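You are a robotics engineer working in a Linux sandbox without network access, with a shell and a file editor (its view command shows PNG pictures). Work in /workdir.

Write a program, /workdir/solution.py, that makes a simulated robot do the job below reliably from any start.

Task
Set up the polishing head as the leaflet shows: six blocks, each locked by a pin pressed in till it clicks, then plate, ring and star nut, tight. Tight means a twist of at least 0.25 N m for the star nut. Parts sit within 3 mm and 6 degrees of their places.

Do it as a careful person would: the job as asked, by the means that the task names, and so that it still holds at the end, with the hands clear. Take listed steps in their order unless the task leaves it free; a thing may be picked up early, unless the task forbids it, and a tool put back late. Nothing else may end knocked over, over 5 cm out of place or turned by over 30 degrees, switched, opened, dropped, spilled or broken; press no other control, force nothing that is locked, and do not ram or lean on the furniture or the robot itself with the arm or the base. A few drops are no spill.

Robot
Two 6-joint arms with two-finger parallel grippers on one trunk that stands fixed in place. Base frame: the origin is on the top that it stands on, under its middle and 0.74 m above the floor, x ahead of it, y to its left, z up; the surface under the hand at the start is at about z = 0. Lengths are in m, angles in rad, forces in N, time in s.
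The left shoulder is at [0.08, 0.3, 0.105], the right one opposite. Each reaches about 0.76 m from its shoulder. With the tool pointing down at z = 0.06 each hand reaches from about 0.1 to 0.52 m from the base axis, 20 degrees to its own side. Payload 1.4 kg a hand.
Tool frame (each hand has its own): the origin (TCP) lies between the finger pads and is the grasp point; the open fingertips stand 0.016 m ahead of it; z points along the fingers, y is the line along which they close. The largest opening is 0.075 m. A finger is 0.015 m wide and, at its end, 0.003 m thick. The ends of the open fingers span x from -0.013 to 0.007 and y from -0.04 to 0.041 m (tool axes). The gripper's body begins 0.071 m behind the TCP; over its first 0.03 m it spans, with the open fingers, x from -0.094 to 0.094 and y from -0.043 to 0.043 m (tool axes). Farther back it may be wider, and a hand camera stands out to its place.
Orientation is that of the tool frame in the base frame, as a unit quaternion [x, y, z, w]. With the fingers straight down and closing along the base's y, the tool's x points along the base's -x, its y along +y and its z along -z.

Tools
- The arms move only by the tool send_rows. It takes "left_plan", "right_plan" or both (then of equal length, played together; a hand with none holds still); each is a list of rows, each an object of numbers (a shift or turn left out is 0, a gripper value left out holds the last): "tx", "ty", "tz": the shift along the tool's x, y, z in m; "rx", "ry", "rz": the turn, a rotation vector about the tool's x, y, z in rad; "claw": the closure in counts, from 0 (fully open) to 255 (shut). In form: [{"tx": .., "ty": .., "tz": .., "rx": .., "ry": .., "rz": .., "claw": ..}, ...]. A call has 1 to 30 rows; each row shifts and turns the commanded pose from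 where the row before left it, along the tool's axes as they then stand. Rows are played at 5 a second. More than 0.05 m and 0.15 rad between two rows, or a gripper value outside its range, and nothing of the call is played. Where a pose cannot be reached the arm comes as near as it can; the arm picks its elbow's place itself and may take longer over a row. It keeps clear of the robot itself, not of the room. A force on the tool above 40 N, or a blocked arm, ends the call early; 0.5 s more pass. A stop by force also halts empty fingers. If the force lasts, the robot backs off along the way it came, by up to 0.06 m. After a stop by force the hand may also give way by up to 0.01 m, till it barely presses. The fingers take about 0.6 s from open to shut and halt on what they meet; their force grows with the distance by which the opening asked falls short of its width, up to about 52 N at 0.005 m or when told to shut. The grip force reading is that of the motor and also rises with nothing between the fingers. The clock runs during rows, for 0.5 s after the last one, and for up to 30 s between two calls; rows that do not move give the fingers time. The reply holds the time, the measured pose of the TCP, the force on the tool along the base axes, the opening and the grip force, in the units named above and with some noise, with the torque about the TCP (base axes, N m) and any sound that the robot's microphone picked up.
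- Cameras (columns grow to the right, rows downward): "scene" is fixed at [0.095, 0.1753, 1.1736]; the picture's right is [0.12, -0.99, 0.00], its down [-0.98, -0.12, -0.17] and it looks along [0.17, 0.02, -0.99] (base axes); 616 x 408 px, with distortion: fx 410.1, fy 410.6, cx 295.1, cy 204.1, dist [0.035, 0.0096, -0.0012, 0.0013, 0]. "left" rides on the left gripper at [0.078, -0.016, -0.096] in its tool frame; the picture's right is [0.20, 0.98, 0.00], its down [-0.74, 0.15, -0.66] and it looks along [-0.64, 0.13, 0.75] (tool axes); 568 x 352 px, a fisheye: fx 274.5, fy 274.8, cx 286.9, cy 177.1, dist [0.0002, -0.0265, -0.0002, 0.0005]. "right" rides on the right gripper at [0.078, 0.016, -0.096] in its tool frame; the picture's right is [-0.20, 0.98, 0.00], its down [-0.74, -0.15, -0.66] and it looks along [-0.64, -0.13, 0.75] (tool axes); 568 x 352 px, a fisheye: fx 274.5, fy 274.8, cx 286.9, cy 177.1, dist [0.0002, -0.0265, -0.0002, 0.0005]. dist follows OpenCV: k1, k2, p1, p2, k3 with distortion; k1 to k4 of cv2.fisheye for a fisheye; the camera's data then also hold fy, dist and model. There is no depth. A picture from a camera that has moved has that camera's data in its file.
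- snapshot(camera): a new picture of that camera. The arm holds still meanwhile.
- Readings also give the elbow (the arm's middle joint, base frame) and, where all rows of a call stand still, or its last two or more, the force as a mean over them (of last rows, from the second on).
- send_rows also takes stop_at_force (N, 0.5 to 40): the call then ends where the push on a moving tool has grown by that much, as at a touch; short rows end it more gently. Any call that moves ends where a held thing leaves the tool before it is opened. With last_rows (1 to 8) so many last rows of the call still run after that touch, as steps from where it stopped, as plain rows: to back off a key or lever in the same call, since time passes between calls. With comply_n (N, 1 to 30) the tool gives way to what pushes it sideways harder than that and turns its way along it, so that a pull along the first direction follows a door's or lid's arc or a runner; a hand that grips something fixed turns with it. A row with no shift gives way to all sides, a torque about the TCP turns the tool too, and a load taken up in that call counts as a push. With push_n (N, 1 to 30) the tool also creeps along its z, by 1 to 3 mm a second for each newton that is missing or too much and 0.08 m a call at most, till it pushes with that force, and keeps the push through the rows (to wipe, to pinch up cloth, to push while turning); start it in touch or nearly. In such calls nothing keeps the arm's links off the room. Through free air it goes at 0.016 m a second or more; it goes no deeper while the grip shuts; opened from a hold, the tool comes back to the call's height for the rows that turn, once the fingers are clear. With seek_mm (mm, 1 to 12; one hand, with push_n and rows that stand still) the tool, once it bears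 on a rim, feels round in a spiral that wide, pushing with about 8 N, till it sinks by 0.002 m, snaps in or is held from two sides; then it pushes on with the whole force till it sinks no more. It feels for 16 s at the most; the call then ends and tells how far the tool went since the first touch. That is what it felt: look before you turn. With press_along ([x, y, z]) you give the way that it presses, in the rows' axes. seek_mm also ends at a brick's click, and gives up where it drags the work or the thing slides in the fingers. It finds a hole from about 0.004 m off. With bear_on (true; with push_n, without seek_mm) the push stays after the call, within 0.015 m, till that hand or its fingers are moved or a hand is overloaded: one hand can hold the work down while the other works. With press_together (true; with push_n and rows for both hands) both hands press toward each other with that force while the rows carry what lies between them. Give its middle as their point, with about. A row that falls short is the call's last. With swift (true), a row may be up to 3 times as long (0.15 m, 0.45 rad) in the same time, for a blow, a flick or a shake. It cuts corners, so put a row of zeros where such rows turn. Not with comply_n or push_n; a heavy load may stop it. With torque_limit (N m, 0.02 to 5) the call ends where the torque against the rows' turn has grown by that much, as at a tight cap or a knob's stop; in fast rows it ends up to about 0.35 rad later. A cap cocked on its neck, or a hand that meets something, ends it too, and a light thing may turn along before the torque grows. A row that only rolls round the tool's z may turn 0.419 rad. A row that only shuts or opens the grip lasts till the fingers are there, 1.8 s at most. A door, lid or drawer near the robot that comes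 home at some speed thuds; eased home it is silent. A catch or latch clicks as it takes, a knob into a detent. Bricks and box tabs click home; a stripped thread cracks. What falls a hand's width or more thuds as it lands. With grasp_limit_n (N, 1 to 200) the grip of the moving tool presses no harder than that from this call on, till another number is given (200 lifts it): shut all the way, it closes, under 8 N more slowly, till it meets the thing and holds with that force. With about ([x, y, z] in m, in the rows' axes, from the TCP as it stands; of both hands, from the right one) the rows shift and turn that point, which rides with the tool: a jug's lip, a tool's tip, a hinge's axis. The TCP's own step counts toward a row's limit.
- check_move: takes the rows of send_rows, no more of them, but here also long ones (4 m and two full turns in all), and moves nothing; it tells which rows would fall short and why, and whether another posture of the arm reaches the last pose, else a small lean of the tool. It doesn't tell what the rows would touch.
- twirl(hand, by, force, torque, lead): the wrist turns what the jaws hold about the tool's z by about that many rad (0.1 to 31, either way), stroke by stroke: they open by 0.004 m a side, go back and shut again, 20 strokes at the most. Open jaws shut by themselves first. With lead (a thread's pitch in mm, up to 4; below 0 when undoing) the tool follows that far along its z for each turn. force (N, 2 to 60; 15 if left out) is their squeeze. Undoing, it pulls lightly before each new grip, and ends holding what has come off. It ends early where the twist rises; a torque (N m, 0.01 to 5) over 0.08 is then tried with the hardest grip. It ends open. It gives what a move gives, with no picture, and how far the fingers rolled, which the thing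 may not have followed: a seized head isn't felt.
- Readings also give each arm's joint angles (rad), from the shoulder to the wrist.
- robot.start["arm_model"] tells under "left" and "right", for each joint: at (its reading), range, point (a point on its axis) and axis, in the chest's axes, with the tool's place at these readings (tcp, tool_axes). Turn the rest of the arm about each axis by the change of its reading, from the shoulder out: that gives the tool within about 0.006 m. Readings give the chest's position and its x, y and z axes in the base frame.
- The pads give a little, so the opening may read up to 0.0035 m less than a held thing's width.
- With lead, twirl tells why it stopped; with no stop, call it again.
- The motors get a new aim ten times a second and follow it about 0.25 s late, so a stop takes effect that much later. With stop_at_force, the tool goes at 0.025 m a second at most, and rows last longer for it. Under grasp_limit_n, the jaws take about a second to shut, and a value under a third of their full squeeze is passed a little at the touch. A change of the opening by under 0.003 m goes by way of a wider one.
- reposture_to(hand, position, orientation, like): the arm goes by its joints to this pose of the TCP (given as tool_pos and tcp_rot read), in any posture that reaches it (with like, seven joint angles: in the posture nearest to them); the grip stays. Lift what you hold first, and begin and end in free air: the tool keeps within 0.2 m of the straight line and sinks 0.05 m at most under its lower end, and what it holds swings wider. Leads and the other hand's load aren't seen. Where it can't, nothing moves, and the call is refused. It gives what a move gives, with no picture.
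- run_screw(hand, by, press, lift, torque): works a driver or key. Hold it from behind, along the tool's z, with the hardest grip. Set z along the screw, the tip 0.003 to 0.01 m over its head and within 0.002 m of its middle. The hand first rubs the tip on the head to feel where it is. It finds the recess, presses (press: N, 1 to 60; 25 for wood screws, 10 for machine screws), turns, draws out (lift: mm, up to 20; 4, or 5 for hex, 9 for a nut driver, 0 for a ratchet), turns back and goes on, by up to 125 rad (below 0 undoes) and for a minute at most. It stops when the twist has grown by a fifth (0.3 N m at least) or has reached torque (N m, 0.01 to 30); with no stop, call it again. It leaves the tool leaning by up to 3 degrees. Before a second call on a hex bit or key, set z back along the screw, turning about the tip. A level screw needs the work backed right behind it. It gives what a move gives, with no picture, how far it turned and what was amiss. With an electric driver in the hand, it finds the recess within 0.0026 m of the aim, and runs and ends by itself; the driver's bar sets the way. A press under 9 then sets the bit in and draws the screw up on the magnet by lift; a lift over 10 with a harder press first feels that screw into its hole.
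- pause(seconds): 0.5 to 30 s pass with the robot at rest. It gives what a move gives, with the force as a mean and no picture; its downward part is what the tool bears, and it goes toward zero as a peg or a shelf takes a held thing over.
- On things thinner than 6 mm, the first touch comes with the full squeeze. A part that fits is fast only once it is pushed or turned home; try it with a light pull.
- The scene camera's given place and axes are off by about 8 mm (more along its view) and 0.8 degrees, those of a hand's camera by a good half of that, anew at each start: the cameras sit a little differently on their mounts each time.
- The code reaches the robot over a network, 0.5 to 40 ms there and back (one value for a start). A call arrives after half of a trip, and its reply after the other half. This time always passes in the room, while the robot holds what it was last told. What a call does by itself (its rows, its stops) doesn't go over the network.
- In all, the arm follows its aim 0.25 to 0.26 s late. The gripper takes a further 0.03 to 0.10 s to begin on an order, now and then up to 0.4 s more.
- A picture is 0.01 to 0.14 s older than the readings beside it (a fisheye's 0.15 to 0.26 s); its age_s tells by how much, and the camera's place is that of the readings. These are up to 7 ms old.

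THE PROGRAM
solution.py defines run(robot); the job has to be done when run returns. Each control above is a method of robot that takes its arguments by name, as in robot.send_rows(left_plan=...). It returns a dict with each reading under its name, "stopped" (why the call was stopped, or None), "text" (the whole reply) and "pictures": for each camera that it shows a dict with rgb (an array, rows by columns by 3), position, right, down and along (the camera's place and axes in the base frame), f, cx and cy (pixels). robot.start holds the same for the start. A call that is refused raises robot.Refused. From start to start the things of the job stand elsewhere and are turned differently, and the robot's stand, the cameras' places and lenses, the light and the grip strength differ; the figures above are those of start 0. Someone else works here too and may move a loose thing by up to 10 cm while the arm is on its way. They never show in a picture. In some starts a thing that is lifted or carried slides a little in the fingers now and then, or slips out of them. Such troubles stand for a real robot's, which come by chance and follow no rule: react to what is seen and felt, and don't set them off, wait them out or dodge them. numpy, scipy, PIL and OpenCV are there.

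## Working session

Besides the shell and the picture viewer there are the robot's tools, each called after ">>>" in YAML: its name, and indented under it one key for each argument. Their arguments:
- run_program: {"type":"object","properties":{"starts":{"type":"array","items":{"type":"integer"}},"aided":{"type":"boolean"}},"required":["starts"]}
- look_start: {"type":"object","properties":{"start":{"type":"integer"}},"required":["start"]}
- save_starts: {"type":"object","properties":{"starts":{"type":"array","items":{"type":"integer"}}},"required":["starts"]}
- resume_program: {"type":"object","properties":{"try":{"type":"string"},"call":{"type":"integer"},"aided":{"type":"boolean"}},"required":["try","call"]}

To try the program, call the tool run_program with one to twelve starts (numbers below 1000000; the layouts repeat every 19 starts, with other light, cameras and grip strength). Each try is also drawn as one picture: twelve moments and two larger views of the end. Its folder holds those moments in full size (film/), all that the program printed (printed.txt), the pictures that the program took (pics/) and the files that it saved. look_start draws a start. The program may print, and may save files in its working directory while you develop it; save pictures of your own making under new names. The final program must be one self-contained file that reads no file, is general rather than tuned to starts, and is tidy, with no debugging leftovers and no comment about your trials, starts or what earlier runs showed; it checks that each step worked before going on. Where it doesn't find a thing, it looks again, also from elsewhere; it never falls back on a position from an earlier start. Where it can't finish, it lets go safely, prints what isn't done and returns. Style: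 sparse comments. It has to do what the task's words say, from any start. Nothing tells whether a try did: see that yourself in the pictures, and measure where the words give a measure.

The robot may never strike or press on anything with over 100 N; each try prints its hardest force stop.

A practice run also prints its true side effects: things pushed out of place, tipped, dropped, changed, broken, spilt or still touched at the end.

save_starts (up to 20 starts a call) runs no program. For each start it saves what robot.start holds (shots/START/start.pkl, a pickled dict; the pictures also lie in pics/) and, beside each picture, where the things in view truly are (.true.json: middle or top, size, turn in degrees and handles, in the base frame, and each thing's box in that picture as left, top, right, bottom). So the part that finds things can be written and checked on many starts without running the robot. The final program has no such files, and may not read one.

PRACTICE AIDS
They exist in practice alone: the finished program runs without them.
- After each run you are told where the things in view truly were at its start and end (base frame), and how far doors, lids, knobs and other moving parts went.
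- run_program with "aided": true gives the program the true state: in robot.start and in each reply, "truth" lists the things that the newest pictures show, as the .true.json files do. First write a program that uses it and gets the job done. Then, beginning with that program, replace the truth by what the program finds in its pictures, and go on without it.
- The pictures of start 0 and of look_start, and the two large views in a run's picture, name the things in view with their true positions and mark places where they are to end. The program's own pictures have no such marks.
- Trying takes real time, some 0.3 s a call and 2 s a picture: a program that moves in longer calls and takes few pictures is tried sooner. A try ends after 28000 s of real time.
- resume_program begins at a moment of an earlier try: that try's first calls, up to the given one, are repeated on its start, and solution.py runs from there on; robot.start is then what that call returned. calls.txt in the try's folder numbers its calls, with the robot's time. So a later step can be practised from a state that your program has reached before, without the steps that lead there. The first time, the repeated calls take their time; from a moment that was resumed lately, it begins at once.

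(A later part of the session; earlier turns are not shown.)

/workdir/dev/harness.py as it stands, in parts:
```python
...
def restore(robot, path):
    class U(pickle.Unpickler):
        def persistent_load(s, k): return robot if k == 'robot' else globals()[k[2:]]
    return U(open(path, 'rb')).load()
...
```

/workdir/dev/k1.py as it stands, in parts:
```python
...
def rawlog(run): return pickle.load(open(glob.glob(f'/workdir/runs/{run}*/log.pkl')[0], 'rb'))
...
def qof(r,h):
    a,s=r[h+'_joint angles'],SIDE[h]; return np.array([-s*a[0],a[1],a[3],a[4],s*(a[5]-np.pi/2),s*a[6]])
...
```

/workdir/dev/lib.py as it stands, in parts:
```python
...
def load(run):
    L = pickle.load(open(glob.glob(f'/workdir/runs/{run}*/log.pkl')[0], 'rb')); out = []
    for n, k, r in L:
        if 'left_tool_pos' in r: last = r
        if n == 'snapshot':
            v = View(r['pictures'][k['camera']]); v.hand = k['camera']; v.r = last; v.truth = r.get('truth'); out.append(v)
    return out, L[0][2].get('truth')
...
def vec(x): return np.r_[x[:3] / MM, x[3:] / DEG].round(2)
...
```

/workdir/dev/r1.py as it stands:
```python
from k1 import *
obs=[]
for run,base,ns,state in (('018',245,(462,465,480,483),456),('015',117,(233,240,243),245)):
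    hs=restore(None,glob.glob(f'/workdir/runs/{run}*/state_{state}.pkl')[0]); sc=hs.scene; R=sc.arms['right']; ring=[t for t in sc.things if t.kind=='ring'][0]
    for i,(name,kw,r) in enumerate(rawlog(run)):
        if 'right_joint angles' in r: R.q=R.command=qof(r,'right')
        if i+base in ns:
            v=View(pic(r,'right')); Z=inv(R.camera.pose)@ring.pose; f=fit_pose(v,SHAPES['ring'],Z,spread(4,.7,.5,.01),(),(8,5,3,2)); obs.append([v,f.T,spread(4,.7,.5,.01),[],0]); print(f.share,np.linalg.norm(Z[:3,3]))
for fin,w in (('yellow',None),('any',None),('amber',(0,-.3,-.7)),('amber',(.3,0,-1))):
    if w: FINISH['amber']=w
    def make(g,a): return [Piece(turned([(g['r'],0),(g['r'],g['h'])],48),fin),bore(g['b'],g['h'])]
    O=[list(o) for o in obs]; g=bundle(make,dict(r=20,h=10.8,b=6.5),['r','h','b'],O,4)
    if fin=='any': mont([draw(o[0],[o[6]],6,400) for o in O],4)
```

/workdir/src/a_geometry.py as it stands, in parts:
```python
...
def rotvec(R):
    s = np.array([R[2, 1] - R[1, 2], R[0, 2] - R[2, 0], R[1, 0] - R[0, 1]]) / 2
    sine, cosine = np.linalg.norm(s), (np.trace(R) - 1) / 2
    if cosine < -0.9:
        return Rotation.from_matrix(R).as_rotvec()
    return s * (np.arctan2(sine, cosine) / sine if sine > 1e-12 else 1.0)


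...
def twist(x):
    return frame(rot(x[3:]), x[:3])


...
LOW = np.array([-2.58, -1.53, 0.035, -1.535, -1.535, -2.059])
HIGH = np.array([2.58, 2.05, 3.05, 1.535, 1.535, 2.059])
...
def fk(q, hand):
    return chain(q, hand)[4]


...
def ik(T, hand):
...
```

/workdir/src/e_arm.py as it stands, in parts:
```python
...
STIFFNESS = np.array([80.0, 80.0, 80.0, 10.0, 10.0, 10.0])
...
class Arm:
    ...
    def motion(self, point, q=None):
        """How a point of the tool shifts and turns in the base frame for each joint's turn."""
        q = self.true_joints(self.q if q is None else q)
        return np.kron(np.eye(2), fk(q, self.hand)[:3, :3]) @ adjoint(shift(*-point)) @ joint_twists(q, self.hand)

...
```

View /workdir/v/a.png

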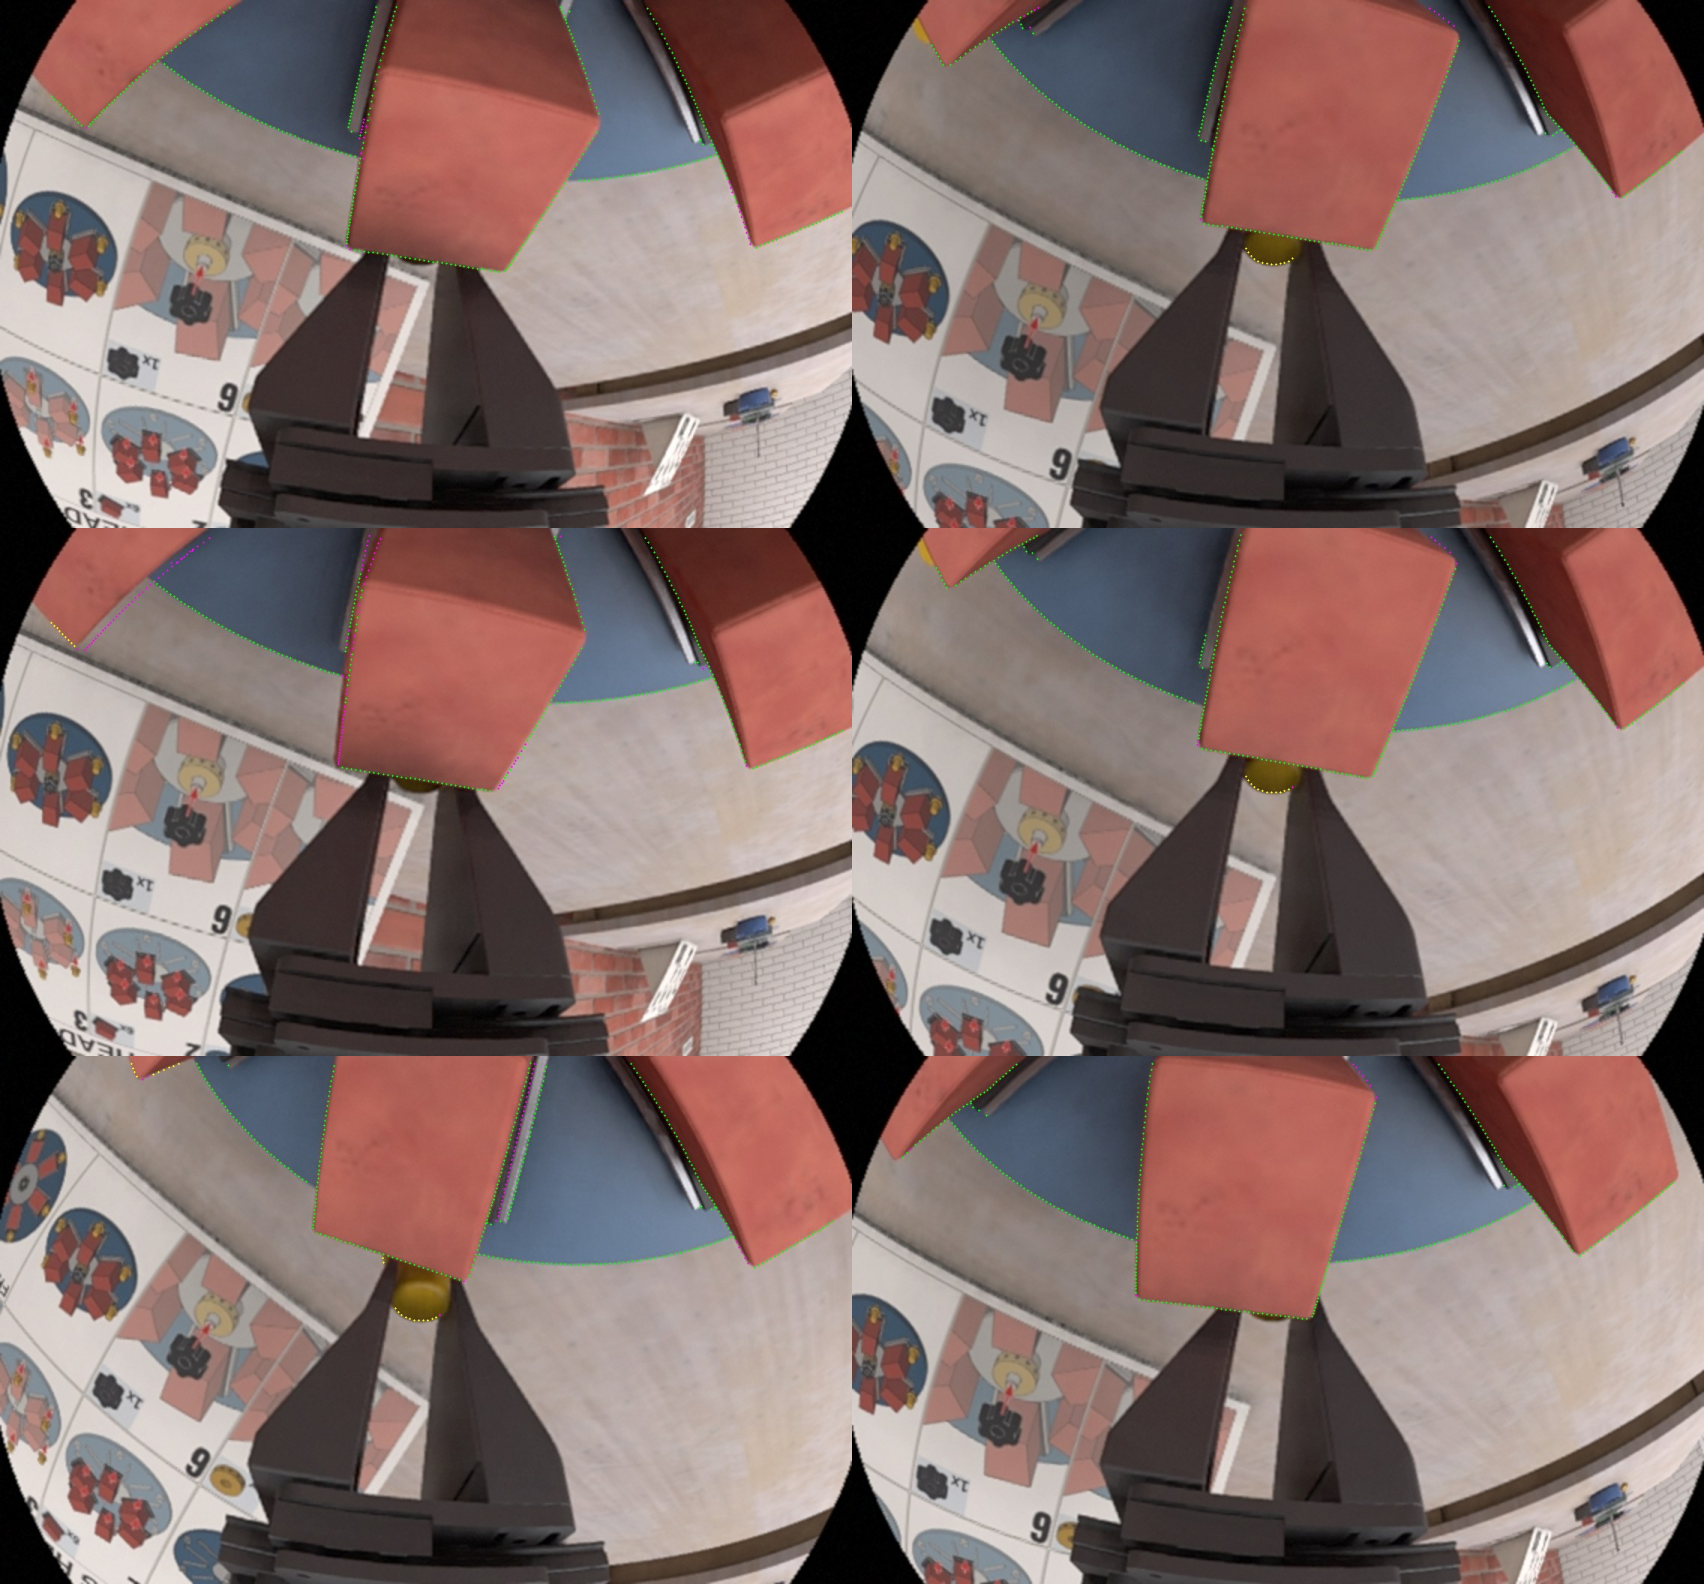

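```bash
cd /workdir/dev && cat > k6.py <<'E'
from k1 import *
hs,arm,seat=restore(None,'/workdir/runs/019_start0/state_446.pkl'); cmd=fk(arm.command,'left')
print(np.degrees(HIGH),np.degrees(LOW))
for i,(name,kw,r) in enumerate(rawlog('019')):
    n=i+439
    if n>446 and name=='send_rows':
        for row in kw['left_plan']: cmd=cmd@twist(np.array([row.get(k,0) for k in ('tx','ty','tz','rx','ry','rz')]))
        if n>=486 or 448<n<455: print(n,len(kw['left_plan']),r['t'],'q',np.degrees(qof(r,'left')).round(1),'lag',np.degrees(ik(cmd,'left')-qof(r,'left')).round(1),r['left_ft_force'],r['left_torque'])
print(r['text'])
E
python3 k6.py
```

```text
[147.82 117.46 174.75  87.95  87.95 117.97] [-147.82  -87.66    2.01  -87.95  -87.95 -117.97]
449 4 825.5 q [-16.4  21.1  89.6  56.7  18.4  47.4] lag [-0.3 -1.1  0.6 -0.7  0.6  0.4] [4.3, -0.9, 2.0] [-0.03, 0.08, -0.07]
450 6 827.3 q [-16.4  21.1  90.8  55.6  18.3  46.9] lag [-0.4 -0.1  0.8  0.2  0.4 -0.3] [5.0, -1.5, 2.9] [-0.03, 0.06, 0.04]
451 8 829.4 q [-16.7  20.6  91.4  55.3  18.6  47.3] lag [-1.  -0.4  1.4  3.7 -1.1  1. ] [6.5, 0.7, 2.3] [-0.11, 0.14, -0.11]
452 30 836.0 q [-13.8  25.7  84.   62.   13.1  45.7] lag [ 0.   1.6 -0.1  2.2 -2.1 -0.5] [-5.2, 1.6, 0.8] [0.06, -0.15, 0.04]
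453 30 842.6 q [-11.3  31.   76.3  69.    7.9  43.9] lag [ 0.   1.4  0.1  1.5 -1.7 -0.3] [-5.7, 1.1, 0.4] [0.06, -0.08, 0.05]
454 11 845.3 q [-10.8  32.3  74.4  70.7   6.8  43.5] lag [ 0.2  1.5 -0.2  1.6 -1.8 -0.4] [-4.8, 1.5, 0.3] [0.04, -0.07, 0.05]
486 4 917.1 q [-5.2 20.7 91.8 54.2 -5.5 39.6] lag [-0.9  1.3 -0.1  0.9 -0.5  0.9] [-0.8, 1.1, 0.4] [0.04, -0.08, 0.0]
487 4 918.4 q [-5.4 20.7 91.8 54.  -4.9 39.6] lag [-0.8  1.2 -0.1 -0.5  0.4  1. ] [0.0, 0.8, 1.5] [-0.03, 0.08, -0.08]
488 6 920.2 q [-5.4 20.7 92.6 53.7 -5.  39.9] lag [-0.8  2.3  0.7 -0.   0.3  1.4] [-0.8, 2.2, 5.9] [0.05, 0.03, -0.04]
489 6 921.9 q [-4.4 20.  93.8 52.9 -5.5 39.9] lag [ 0.2 -0.   0.7  2.   2.1  0.4] [4.9, -2.8, 3.5] [-0.04, -0.06, -0.02]
490 30 928.6 q [-7.2 24.6 87.5 61.8  2.4 40.6] lag [-0.8  2.2 -2.7  1.5  0.2  1.2] [-6.2, 1.5, -2.0] [0.02, -0.04, -0.03]
491 30 935.2 q [-9.9 29.2 79.7 68.9  7.2 42.7] lag [-0.8  2.8 -3.5  1.7  0.5  1.1] [-6.9, 2.5, -1.6] [-0.07, 0.01, -0.03]
492 11 937.9 q [-10.7  30.4  77.9  70.5   8.6  43.2] lag [-0.7  3.2 -4.1  2.2  0.3  1.1] [-6.5, 3.0, -2.8] [-0.02, -0.06, 0.0]
494 7 940.4 q [-10.7  29.3  77.3  72.2   8.8  43.1] lag [-0.7  0.8 -3.8  2.2 -0.7  0.9] [-0.4, 1.2, -3.1] [0.01, -0.08, -0.04]
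495 9 942.7 q [-11.2  29.9  74.2  72.2   7.   43.8] lag [-0.6  2.8 -3.5  1.5 -0.8  1. ] [-5.0, 1.5, -0.7] [0.02, -0.03, 0.01]
t: 942.7
left_tool_pos: [0.4385, 0.2155, 0.0885]
left_tcp_rot: [-0.282, 0.957, 0.039, 0.057]
left_ft_force: [-5.0, 1.5, -0.7]
left_mean force: [-5.42, 1.95, -1.97]
left_torque: [0.02, -0.03, 0.01]
left_grip_width: 0.0166
left_grip_force: 52.4
left_joint angles: [0.195, 0.522, 0.0, 1.295, 1.26, 1.693, 0.764]
left_elbow: [0.2083, 0.2738, 0.3342]
right_tool_pos: [0.265, -0.3639, 0.1435]
right_tcp_rot: [0.148, 0.982, -0.016, 0.118]
right_ft_force: [0.6, 0.0, 1.0]
right_mean force: [-0.05, -0.01, -0.13]
right_torque: [-0.02, 0.0, 0.0]
right_grip_width: 0.0254
right_grip_force: 0.0
right_joint angles: [-0.305, -0.267, 0.0, 1.969, 1.203, 1.566, -0.003]
right_elbow: [0.0141, -0.2846, 0.3617]
left joints allow a turn about the tool's z of: [2.967, -1.222]
chest position: [-0.0, -0.0, 0.1052]
chest axes: [[1.0, 0.0, 0.0], [0.0, 1.0, 0.0], [0.0, 0.0, 1.0]]
```

```bash
cd /workdir/dev && cat > k7.py <<'E'
from k1 import *
hs,arm,seat=restore(None,'/workdir/runs/019_start0/state_446.pkl'); cmd=fk(arm.command,'left')
K=('tx','ty','tz','rx','ry','rz')
for i,(name,kw,r) in enumerate(rawlog('019')):
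    n=i+439
    if n>446 and name=='send_rows':
        A=np.array([[row.get(k,0) for k in K] for row in kw['left_plan']])
        for a in A: cmd=cmd@twist(a)
        q=qof(r,'left'); lag=ik(cmd,'left')-q; arm.q=q
        J=arm.motion(np.zeros(3)); w=np.linalg.solve(J.T,lag*STIFFNESS)
        W=np.r_[r.get('left_mean force',r['left_ft_force']),r['left_torque']]
        print(n,len(A),'row',(A[len(A)//3]*1000).round(2),'lag',np.degrees(lag).round(1),'lag from F',np.degrees(-J.T@W/STIFFNESS).round(1))
E
python3 k7.py
```

```text
447 14 row [  0.72   0.01   1.33  -1.05 -23.42  -0.51] lag [-0.3 -1.3  0.6 -0.8  0.7  0.3] lag from F [ 0.1  0.4  1.3  7.4  0.1 -0.7]
449 4 row [0. 0. 0. 0. 0. 0.] lag [-0.3 -1.1  0.6 -0.7  0.6  0.4] lag from F [-0.   0.4  1.2  6.9 -0.1 -0.5]
450 6 row [ 3.3   1.41  3.48 -7.89  9.56 10.6 ] lag [-0.4 -0.1  0.8  0.2  0.4 -0.3] lag from F [ 0.1  0.9  1.5  6.4  0.2 -1.1]
451 8 row [ 3.21  0.89 -0.86 -3.81  8.84  3.65] lag [-1.  -0.4  1.4  3.7 -1.1  1. ] lag from F [-0.5  0.9  1.9  9.4 -1.5 -0.4]
452 30 row [-0.18 -0.01 -0.01  0.23  3.71 -0.24] lag [ 0.   1.6 -0.1  2.2 -2.1 -0.5] lag from F [-0.1  0.2 -0.8 -6.8 -0.9  0.8]
453 30 row [-0.19 -0.01 -0.01  0.23  3.67 -0.17] lag [ 0.   1.4  0.1  1.5 -1.7 -0.3] lag from F [ 0.   0.  -1.  -7.8 -0.4  0.8]
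454 11 row [-0.19 -0.01 -0.02  0.22  3.65 -0.11] lag [ 0.2  1.5 -0.2  1.6 -1.8 -0.4] lag from F [-0.1 -0.  -1.  -7.6 -0.6  0.8]
456 8 row [ -2.22  -0.41  -4.97   6.34 -11.45  -1.74] lag [ 0.1 -0.7 -1.   0.7 -0.3 -0.3] lag from F [ 0.2 -0.7 -0.9 -3.6  0.2  0.2]
457 4 row [0. 0. 0. 0. 0. 0.] lag [-0.4 -1.8  0.8 -0.4 -0.4  0.8] lag from F [ 0.   0.4  1.3  8.6  0.2 -1. ]
458 14 row [  0.56  -0.03  -0.24  -0.36 -24.28  -1.27] lag [-0.4 -1.4  0.8 -0.8  0.5  0.7] lag from F [-0.1  0.3  1.1  6.2 -0.3 -0.6]
460 4 row [0. 0. 0. 0. 0. 0.] lag [-0.4  1.   0.5 -0.6 -0.5  0.5] lag from F [ 0.   0.5  0.6  1.8 -0.4 -0. ]
461 4 row [0. 0. 0. 0. 0. 0.] lag [-0.3  1.   0.5 -0.8 -0.6  0.6] lag from F [ 0.   0.4  0.2 -0.3 -0.3  0.3]
462 6 row [ 2.23  1.86  3.69 -8.02 10.45 -0.43] lag [ 0.3  1.8  1.3 -0.3 -0.8  0.6] lag from F [ 0.2  1.4  1.2  1.6 -0.1  0.2]
463 8 row [ 2.2   0.53 -0.6  -2.04  3.52  2.52] lag [-1.2 -0.7  1.3  2.  -1.   1. ] lag from F [-0.5  0.9  1.9  9.1 -1.4 -0.2]
464 30 row [-0.21 -0.01 -0.02  0.29  3.73 -0.21] lag [-0.1  1.8 -0.3  2.3 -1.8 -0.4] lag from F [-0.3  0.3 -0.6 -5.9 -1.2  0.7]
465 30 row [-0.21 -0.01 -0.03  0.29  3.69 -0.14] lag [ 0.1  2.2 -1.3  2.8 -1.5 -0.3] lag from F [-0.1  0.4 -0.6 -7.2 -0.6  0.8]
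466 9 row [-0.2  -0.01 -0.03  0.27  3.67 -0.08] lag [-0.1  2.  -1.   2.6 -1.  -0.1] lag from F [-0.   0.2 -0.8 -7.3 -0.3  0.6]
468 7 row [ -3.06  -0.45  -6.25   7.42 -15.43  -2.33] lag [ 0.  -0.1 -1.3  1.  -0.2 -0.1] lag from F [ 0.2 -0.6 -1.  -4.5  0.3  0.4]
469 4 row [0. 0. 0. 0. 0. 0.] lag [-0.5 -1.5 -0.9  1.   0.6  0.7] lag from F [-0.1 -0.5 -0.1  1.7 -0.2  0.2]
470 14 row [  0.64   0.17   0.    -0.61 -23.92  -0.61] lag [-0.6 -1.   0.2 -0.2  0.8  0.7] lag from F [ 0.   0.4  1.3  7.4 -0.1 -0.7]
472 4 row [0. 0. 0. 0. 0. 0.] lag [-0.6  1.1  0.  -0.   0.5  0.7] lag from F [-0.1  0.5  0.5  0.9 -0.2  0. ]
473 4 row [0. 0. 0. 0. 0. 0.] lag [-0.8  1.1  0.   1.1  0.7  0.2] lag from F [-0.1  0.5  0.3  0.3 -0.4 -0. ]
474 4 row [0. 0. 0. 0. 0. 0.] lag [-0.8  1.1 -0.1  1.1  0.7 -0.1] lag from F [-0.1  0.4  0.3  0.2  0.  -0.2]
475 5 row [ 6.57  1.22  3.91 -9.45 23.71  4.02] lag [-0.6  2.1  1.   1.5 -0.6  0.8] lag from F [-0.1  2.1  2.   4.3 -1.3 -0.1]
476 9 row [ 2.49 -0.   -0.37  0.15  6.65  1.88] lag [-1.1 -0.   1.   3.5 -2.2  0.6] lag from F [-0.5  1.2  2.1  9.8 -2.2 -0.6]
477 30 row [-0.19 -0.03  0.02  0.14  3.71 -0.08] lag [-0.   2.2 -1.1  3.4 -1.5 -0.3] lag from F [-0.3  0.3 -0.6 -5.8 -1.2  0.8]
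478 30 row [-0.2  -0.03  0.01  0.14  3.67 -0.01] lag [-0.1  2.4 -1.5  3.2 -1.  -0.2] lag from F [ 0.1  0.1 -0.5 -4.3 -0.   0.3]
479 12 row [-0.2  -0.03  0.01  0.12  3.65  0.05] lag [-0.2  2.2 -1.4  2.8 -0.5  0.1] lag from F [ 0.2  0.  -0.8 -6.5  0.3  0.6]
481 7 row [ -2.9   -0.64  -6.39   8.61 -14.78  -2.32] lag [-0.3  0.2 -2.4  1.4  0.3  0.2] lag from F [ 0.1 -0.7 -0.9 -3.5  0.6  0. ]
482 5 row [ 0.14 -1.63 -2.06 -5.32 -7.91  1.5 ] lag [-0.9  1.4 -2.7  1.7  0.8  1.2] lag from F [-0.2 -0.8 -1.4 -6.9 -0.9  1.2]
483 14 row [ 0.19  0.2   0.14 23.54 -0.72 -3.38] lag [-0.3 -0.8  0.2 -0.8 -0.5  0.4] lag from F [-0.1  0.4  1.3  7.6 -0.  -1.3]
485 4 row [0. 0. 0. 0. 0. 0.] lag [-0.9  1.6  0.  -0.3 -0.5  1.1] lag from F [-0.2  0.4  0.5  1.4 -0.3 -0.3]
486 4 row [0. 0. 0. 0. 0. 0.] lag [-0.9  1.3 -0.1  0.9 -0.5  0.9] lag from F [-0.1  0.3  0.  -0.9 -0.4  0.3]
487 4 row [0. 0. 0. 0. 0. 0.] lag [-0.8  1.2 -0.1 -0.5  0.4  1. ] lag from F [-0.2  0.4  0.3 -0.1 -0.   0.4]
488 6 row [  1.89   2.42   3.57 -12.39   7.46  -4.96] lag [-0.8  2.3  0.7 -0.   0.3  1.4] lag from F [-0.1  1.4  0.8 -0.9  0.8  0.2]
489 6 row [ 0.34  3.64 -0.97 -8.96  0.13 -3.21] lag [ 0.2 -0.   0.7  2.   2.1  0.4] lag from F [ 0.3  1.1  1.9  8.8  2.4 -1.4]
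490 30 row [-0.04 -0.23 -0.06 -3.62 -0.29  0.71] lag [-0.8  2.2 -2.7  1.5  0.2  1.2] lag from F [-0.1 -0.7 -1.6 -8.6 -1.   1.4]
491 30 row [-0.05 -0.24 -0.07 -3.59 -0.28  0.66] lag [-0.8  2.8 -3.5  1.7  0.5  1.1] lag from F [-0.3 -0.6 -1.6 -9.9 -1.   1.6]
492 11 row [-0.04 -0.24 -0.08 -3.56 -0.26  0.62] lag [-0.7  3.2 -4.1  2.2  0.3  1.1] lag from F [-0.2 -0.7 -1.6 -9.1 -0.8  1.3]
494 7 row [-1.53 -1.62 -7.53 17.31 -9.09 -3.95] lag [-0.7  0.8 -3.8  2.2 -0.7  0.9] lag from F [-0.3 -0.8 -0.5  0.6 -1.5  0.4]
495 9 row [-1.06 -3.11 -0.66  8.58  0.06 -1.95] lag [-0.6  2.8 -3.5  1.5 -0.8  1. ] lag from F [-0.2 -0.6 -1.3 -7.7 -1.1  1.1]
```

```bash
cd /workdir/dev && cat > k7.py <<'E'
from k1 import *
hs,arm,seat=restore(None,'/workdir/runs/019_start0/state_446.pkl')
K=('tx','ty','tz','rx','ry','rz')
for label,f in (('exact',lambda a:a),('r4',lambda a:a.round(4)),('r3rot',lambda a:np.r_[a[:3].round(4),a[3:].round(3)]),('r3',lambda a:a.round(3))):
  cmd=fk(arm.command,'left'); print(label)
  for i,(name,kw,r) in enumerate(rawlog('019')):
    n=i+439
    if n>446 and name=='send_rows':
        A=np.array([[row.get(k,0) for k in K] for row in kw['left_plan']])
        for a in A: cmd=cmd@twist(f(a))
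        q=qof(r,'left'); lag=ik(cmd,'left')-q; arm.q=q
        if n in (456,468,481,494,447,458,470,483,457,469,482,495): T=fk(q,'left'); print(n,'lag',np.degrees(lag).round(1),vec(np.r_[cmd[:3,3]-T[:3,3],rotvec(cmd[:3,:3]@T[:3,:3].T)]))
E
python3 k7.py; sed -n 1,12p ../runs/019_start0/calls.txt | cut -c1-300;  tail -8 ../runs/019_start0/calls.txt | cut -c1-300
```

```text
exact
447 lag [-0.3 -1.3  0.6 -0.8  0.7  0.3] [ 1.1 -0.5  6.3  0.1 -1.7  0.1]
456 lag [ 0.1 -0.7 -1.   0.7 -0.3 -0.3] [ 1.2 -0.3  9.1 -0.5 -0.9 -0.2]
457 lag [-0.4 -1.8  0.8 -0.4 -0.4  0.8] [-1.3 -3.8  8.2 -0.7 -1.4  0.4]
458 lag [-0.4 -1.4  0.8 -0.8  0.5  0.7] [ 0.4 -2.   5.8 -0.1 -1.7  0.4]
468 lag [ 0.  -0.1 -1.3  1.  -0.2 -0.1] [ 1.3 -0.6  6.  -0.3 -0.3 -0.1]
469 lag [-0.5 -1.5 -0.9  1.   0.6  0.7] [-0.1 -2.4 13.9  0.2 -1.6  0.2]
470 lag [-0.6 -1.   0.2 -0.2  0.8  0.7] [ 0.5 -2.6  5.9  0.2 -1.4  0.2]
481 lag [-0.3  0.2 -2.4  1.4  0.3  0.2] [ 4.  -1.8  8.7  0.1 -0.8 -0. ]
482 lag [-0.9  1.4 -2.7  1.7  0.8  1.2] [ 3.  -5.5  2.1  0.8  0.2  0.2]
483 lag [-0.3 -0.8  0.2 -0.8 -0.5  0.4] [ 2.4 -3.5  4.9 -0.6 -1.3 -0. ]
494 lag [-0.7  0.8 -3.8  2.2 -0.7  0.9] [ 5.7 -8.4 11.1 -0.9 -0.8  0.2]
495 lag [-0.6  2.8 -3.5  1.5 -0.8  1. ] [ 6.1 -8.5 -3.2 -0.7  0.9  0.3]
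r4
447 lag [-0.3 -1.3  0.6 -0.8  0.7  0.3] [ 1.2 -0.7  6.2  0.1 -1.7  0.1]
456 lag [ 0.2 -0.4 -1.3  0.9 -0.3 -0.4] [ 1.9  0.6  8.7 -0.4 -0.8 -0.2]
457 lag [-0.2 -1.5  0.5 -0.2 -0.4  0.7] [-0.7 -3.   7.8 -0.7 -1.2  0.4]
458 lag [-0.3 -1.2  0.6 -0.7  0.5  0.6] [ 0.9 -0.9  5.4 -0.1 -1.6  0.4]
468 lag [ 0.3 -0.  -1.   0.6 -0.2 -0.3] [ 1.4  1.1  4.2 -0.3 -0.2 -0.1]
469 lag [-0.3 -1.5 -0.6  0.7  0.6  0.4] [-0.  -0.7 12.1  0.3 -1.5  0.2]
470 lag [-0.3 -1.   0.6 -0.6  0.7  0.3] [ 0.6 -0.3  4.2  0.2 -1.3  0.1]
481 lag [ 0.2  0.  -2.   1.3  0.3 -0.3] [ 3.1  2.1  8.2  0.2 -0.6 -0. ]
482 lag [-0.4  1.2 -2.2  1.7  0.8  0.7] [ 2.  -1.5  1.6  0.8  0.4  0.3]
483 lag [ 0.3 -0.9  0.3 -0.6 -0.5 -0.1] [ 1.3  0.5  4.6 -0.6 -1.1  0. ]
494 lag [-0.3 -0.4 -2.3  2.1 -0.6  0.6] [ 0.7 -4.  12.6 -0.7 -0.6  0.3]
495 lag [-0.2  1.5 -1.8  1.3 -0.7  0.6] [ 1.1 -4.1 -1.7 -0.5  1.1  0.3]
r3rot
447 lag [-0.2 -1.2  0.4 -0.6  0.5  0.3] [ 1.2 -0.7  6.2 -0.  -1.5  0.2]
456 lag [ 0.3  1.6 -4.3  3.4 -0.6 -0.8] [ 2.7  0.4  8.2 -0.4  0.9 -0.5]
457 lag [-0.2  0.5 -2.4  2.3 -0.6  0.3] [-0.  -3.2  7.4 -0.6  0.4  0.1]
458 lag [ 0.   0.4 -1.7  1.4 -0.3 -0.1] [ 1.5 -1.   5.2 -0.2  0.2 -0.1]
468 lag [ 0.3  4.3 -7.2  6.  -0.6 -1.3] [ 2.8  0.6  3.3  0.   3.2 -1. ]
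469 lag [-0.2  2.9 -6.9  6.   0.1 -0.5] [ 1.9 -1.2 11.2  0.5  2.  -0.7]
470 lag [-0.   2.4 -4.4  4.1 -0.  -0.5] [ 1.9 -0.7  3.8  0.7  2.2 -0.5]
481 lag [  0.5   5.7 -10.2   8.4  -0.5  -1.1] [ 5.   1.8  7.   0.2  4.  -0.6]
482 lag [ -0.2   6.7 -10.2   8.6  -0.1  -0.3] [ 3.4 -1.7  0.5  0.9  5.1 -0.4]
483 lag [ 0.5  3.7 -6.1  5.7 -1.1 -1.1] [ 3.   0.3  3.9 -0.6  3.2 -0.8]
494 lag [ -0.2   7.1 -13.2  11.3  -1.1  -1.5] [ 3.8 -4.4 12.6 -0.   5.6 -1.7]
495 lag [ -0.2   9.  -12.8  10.6  -1.3  -1.5] [ 3.1 -4.8 -3.1  0.1  7.1 -1.7]
r3
447 lag [-0.6 -1.7  0.4 -0.   0.6  0.7] [-1.4 -2.5  8.8 -0.  -1.5  0.2]
456 lag [-1.5 -1.7  0.2  2.5 -0.5  1. ] [-12.6  -9.8  11.3  -0.4   0.9  -0.5]
457 lag [-1.9 -2.7  1.9  1.4 -0.6  2.1] [-15.4 -13.   10.3  -0.6   0.4   0.1]
458 lag [-2.5 -2.6  2.5  1.   0.2  2.5] [-17.2 -12.5   3.9  -0.2   0.2  -0.1]
468 lag [-3.1 -2.3  3.6  2.1 -0.6  2.1] [-27.6 -18.    1.5   0.    3.2  -1. ]
469 lag [-3.8 -3.6  3.4  2.6  0.2  3. ] [-28.7 -20.3   9.6   0.5   2.   -0.7]
470 lag [-4.9 -2.3  2.8  3.3  0.8  4.6] [-30.6 -23.4   0.5   0.7   2.2  -0.5]
481 lag [-4.9 -3.2  4.9  2.7 -0.6  4.3] [-37.7 -28.4   1.9   0.2   4.   -0.6]
482 lag [-5.5 -1.9  4.6  3.  -0.3  5.1] [-38.8 -31.7  -4.8   0.9   5.1  -0.4]
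483 lag [-4.9 -4.1  5.5  1.3 -0.2  4.2] [-36.1 -30.   -0.1  -0.6   3.2  -0.8]
494 lag [-4.6 -2.9  4.3  4.4 -1.4  2.9] [-42.4 -25.1   3.7  -0.    5.6  -1.7]
495 lag [-4.5 -1.4  5.3  3.4 -1.5  2.9] [-43.6 -25.7 -10.1   0.1   7.1  -1.7]
1 0.8 s reposture_to
2 1.5 s reposture_to
3 1.5 s check_move
4 4.8 s send_rows
5 4.9 s check_move
6 8.8 s send_rows
7 8.8 s snapshot
8 9.7 s check_move
9 12.0 s send_rows
10 12.0 s snapshot
11 12.3 s check_move
12 16.7 s send_rows
488 920.2 s send_rows
489 921.9 s send_rows
490 928.6 s send_rows
491 935.2 s send_rows
492 937.9 s send_rows
493 937.9 s snapshot
494 940.4 s send_rows
495 942.7 s send_rows
```

```bash
cd /workdir/dev && sed -i 's|hs=restore(None,glob.glob(f./workdir/runs/{run}\*/state_{state}.pkl.)\[0\]); sc|hs=restore(None,glob.glob(f"/workdir/runs/{run}*/state_{state}.pkl")[0]); hs=hs[0] if isinstance(hs,tuple) else hs; sc|' r1.py && python3 r1.py; python3 - <<'E'
import pickle,numpy as np
L=pickle.load(open('/workdir/dev/lay.pkl','rb'))
for i in range(19):
    h=[t for t in L[i] if t['name']=='polishing head'][0]['centre']; n=[t for t in L[i] if t['name']=='star nut']
    d=lambda p:[round(float(np.hypot(p[0]-.06,p[1]-s*.3)),3) for s in (1,-1)]
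    print(i,h[:2],d(h),'nut',d(n[0]['centre']) if n else None)
E
```

```text
0.42 0.2892514578690841
0.2916666666666667 0.1863438880540359
0.38 0.2887656101304444
0.2676056338028169 0.18757665261044715
0.47368421052631576 0.35654119633126297
0.5952380952380952 0.3328325150475121
0.5454545454545454 0.29270305628002946
{'r': 18.83, 'h': 10.05, 'b': 5.55} med 0.282 sd [0.23 0.43 0.51] share [0.81 0.17 0.79 0.19 0.89 0.92 0.9 ]
{'r': 19.59, 'h': 10.63, 'b': 5.91} med 0.128 sd [0.19 0.34 0.46] share [0.88 0.27 0.88 0.2  0.92 0.95 0.93]
{'r': 19.54, 'h': 10.51, 'b': 5.67} med 0.11 sd [0.2  0.38 0.43] share [0.89 0.12 0.89 0.15 0.97 0.98 0.98]
{'r': 19.39, 'h': 10.5, 'b': 5.65} med 0.107 sd [0.21 0.38 0.43] share [0.89 0.12 0.89 0.1  0.97 0.98 0.98]
0 [0.336, 0.141] [0.319, 0.52] nut [0.722, 0.345]
1 [0.359, 0.152] [0.334, 0.542] nut [0.729, 0.376]
2 [0.294, -0.006] [0.385, 0.376] nut [0.802, 0.291]
3 [0.34, 0.15] [0.318, 0.53] nut [0.665, 0.335]
4 [0.389, 0.146] [0.363, 0.554] nut [0.665, 0.271]
5 [0.356, 0.135] [0.339, 0.526] nut [0.699, 0.363]
6 [0.295, 0.094] [0.313, 0.459] nut [0.774, 0.489]
7 [0.34, 0.082] [0.355, 0.474] nut [0.617, 0.32]
8 [0.34, 0.1] [0.344, 0.488] nut [0.711, 0.211]
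9 [0.305, 0.106] [0.313, 0.474] nut [0.708, 0.404]
10 [0.335, -0.025] [0.426, 0.389] nut [0.791, 0.292]
11 [0.384, 0.039] [0.416, 0.469] nut [0.849, 0.379]
12 [0.352, 0.144] [0.331, 0.531] nut [0.71, 0.346]
13 [0.303, 0.253] [0.248, 0.604] nut [0.484, 0.258]
14 [0.291, 0.147] [0.277, 0.503] nut [0.747, 0.352]
15 [0.346, 0.157] [0.32, 0.539] nut [0.595, 0.316]
16 [0.304, -0.053] [0.429, 0.347] nut [0.871, 0.308]
17 [0.309, 0.115] [0.31, 0.484] nut [0.722, 0.326]
18 [0.34, 0.15] [0.318, 0.53] nut [0.687, 0.36]
```

View /workdir/v/a.png

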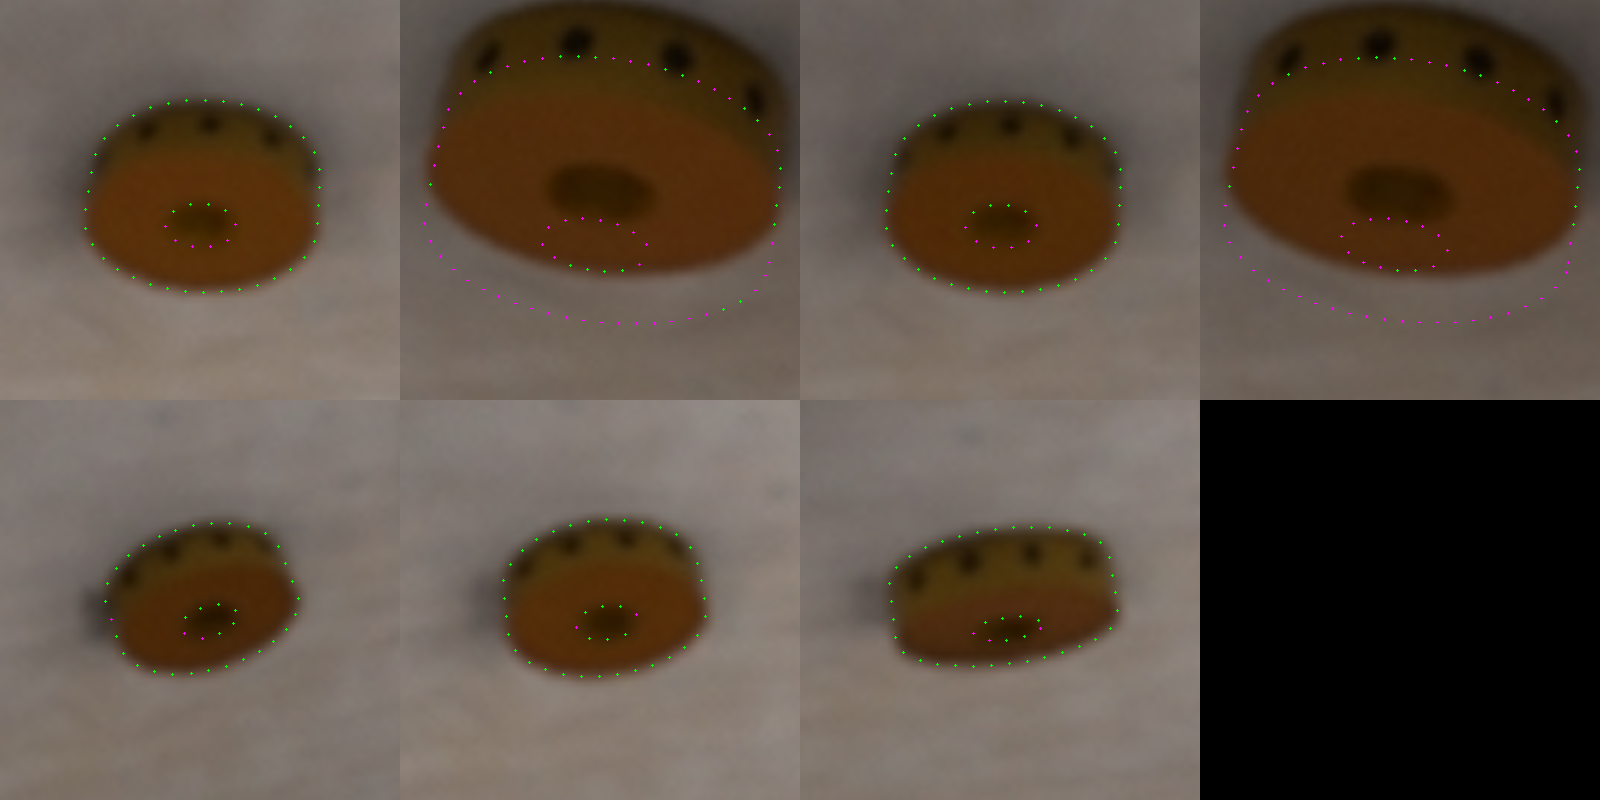

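```bash
cd /workdir/dev && sed -i "s|f=fit_pose(v,SHAPES\['ring'\],Z,spread(4,.7,.5,.01),(),(8,5,3,2))|FINISH['yellow']=(0,-.3,-.7); f=fit_pose(v,SHAPES['ring'][:1],Z,spread(6,2,1,.01),(),(16,12,8,5,3,2)); FINISH['yellow']=(.5,.4,-.9)|; s|spread(4,.7,.5,.01),\[\],0|spread(4,2,1,.01),[],0|" r1.py && python3 r1.py; python3 - <<'E'
import pickle,numpy as np
L=pickle.load(open('/workdir/dev/lay.pkl','rb'))
for t in L[0]: print(t)
E
```

```text
1.0 0.2892514578690841
1.0 0.1863438880540359
1.0 0.2887656101304444
1.0 0.18757665261044715
0.9666666666666667 0.35654119633126297
1.0 0.3328325150475121
1.0 0.29270305628002946
{'r': 19.04, 'h': 10.51, 'b': 6.04} med 0.183 sd [0.17 0.26 0.22] share [0.83 0.99 0.8  1.   0.92 0.95 0.95]
{'r': 19.75, 'h': 10.86, 'b': 6.12} med 0.098 sd [0.16 0.25 0.22] share [0.88 0.99 0.88 1.   0.92 0.95 0.93]
{'r': 19.69, 'h': 10.84, 'b': 6.1} med 0.099 sd [0.16 0.25 0.22] share [0.88 0.99 0.88 1.   0.95 0.95 0.93]
{'r': 19.57, 'h': 10.85, 'b': 6.11} med 0.102 sd [0.16 0.25 0.22] share [0.88 0.99 0.88 1.   0.95 0.95 0.93]
{'name': 'polishing head', 'centre': [0.336, 0.141, 0.04], 'size': [0.286, 0.286, 0.079], 'yaw': -85.0, 'tilt': 0, 'foot_top_z': [0.0, 0.079], 'box': [526, -11, 580, 112]}
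{'name': 'abrasive block', 'centre': [0.255, 0.341, 0.029], 'size': [0.076, 0.05, 0.058], 'yaw': 178.0, 'tilt': 0, 'foot_top_z': [0.0, 0.058]}
{'name': 'abrasive block', 'centre': [0.133, 0.468, 0.029], 'size': [0.076, 0.05, 0.058], 'yaw': 149.0, 'tilt': 0, 'foot_top_z': [0.0, 0.058]}
{'name': 'abrasive block', 'centre': [0.264, 0.606, 0.029], 'size': [0.076, 0.05, 0.058], 'yaw': 96.0, 'tilt': 0, 'foot_top_z': [0.0, 0.058]}
{'name': 'abrasive block', 'centre': [0.408, 0.356, 0.029], 'size': [0.076, 0.05, 0.058], 'yaw': 40.0, 'tilt': 0, 'foot_top_z': [0.0, 0.058]}
{'name': 'abrasive block', 'centre': [0.347, 0.472, 0.029], 'size': [0.076, 0.05, 0.058], 'yaw': -40.0, 'tilt': 0, 'foot_top_z': [0.0, 0.058]}
{'name': 'abrasive block', 'centre': [0.462, 0.475, 0.029], 'size': [0.076, 0.05, 0.058], 'yaw': 94.0, 'tilt': 0, 'foot_top_z': [0.0, 0.058]}
{'name': 'clamp plate', 'centre': [0.438, -0.139, 0.008], 'size': [0.102, 0.102, 0.016], 'yaw': -13.0, 'tilt': 0, 'foot_top_z': [0.0, 0.016], 'box': [395, 26, 498, 139]}
{'name': 'water ring', 'centre': [0.468, -0.241, 0.006], 'size': [0.04, 0.04, 0.011], 'yaw': -103.0, 'tilt': 0, 'foot_top_z': [0.0, 0.011], 'box': [335, 113, 379, 156]}
{'name': 'lock pin', 'centre': [0.179, -0.07, 0.021], 'size': [0.027, 0.027, 0.034], 'yaw': -109.0, 'tilt': 0, 'foot_top_z': [0.005, 0.038]}
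{'name': 'lock pin', 'centre': [0.161, -0.121, 0.021], 'size': [0.027, 0.027, 0.034], 'yaw': -109.0, 'tilt': 0, 'foot_top_z': [0.005, 0.038]}
{'name': 'lock pin', 'centre': [0.292, -0.329, 0.017], 'size': [0.027, 0.027, 0.034], 'yaw': -169.0, 'tilt': 0, 'foot_top_z': [0.0, 0.034], 'box': [173, -49, 222, -8]}
{'name': 'lock pin', 'centre': [0.23, -0.088, 0.021], 'size': [0.027, 0.027, 0.034], 'yaw': -109.0, 'tilt': 0, 'foot_top_z': [0.005, 0.038]}
{'name': 'lock pin', 'centre': [0.212, -0.139, 0.021], 'size': [0.027, 0.027, 0.034], 'yaw': -109.0, 'tilt': 0, 'foot_top_z': [0.005, 0.038]}
{'name': 'lock pin', 'centre': [0.315, -0.252, 0.017], 'size': [0.027, 0.027, 0.034], 'yaw': 117.0, 'tilt': 0, 'foot_top_z': [0.0, 0.034], 'box': [294, -49, 334, -13]}
{'name': 'star nut', 'centre': [0.403, -0.335, 0.008], 'size': [0.042, 0.038, 0.016], 'yaw': -25.0, 'tilt': 0, 'foot_top_z': [0.0, 0.016], 'box': [214, 71, 264, 125]}
```

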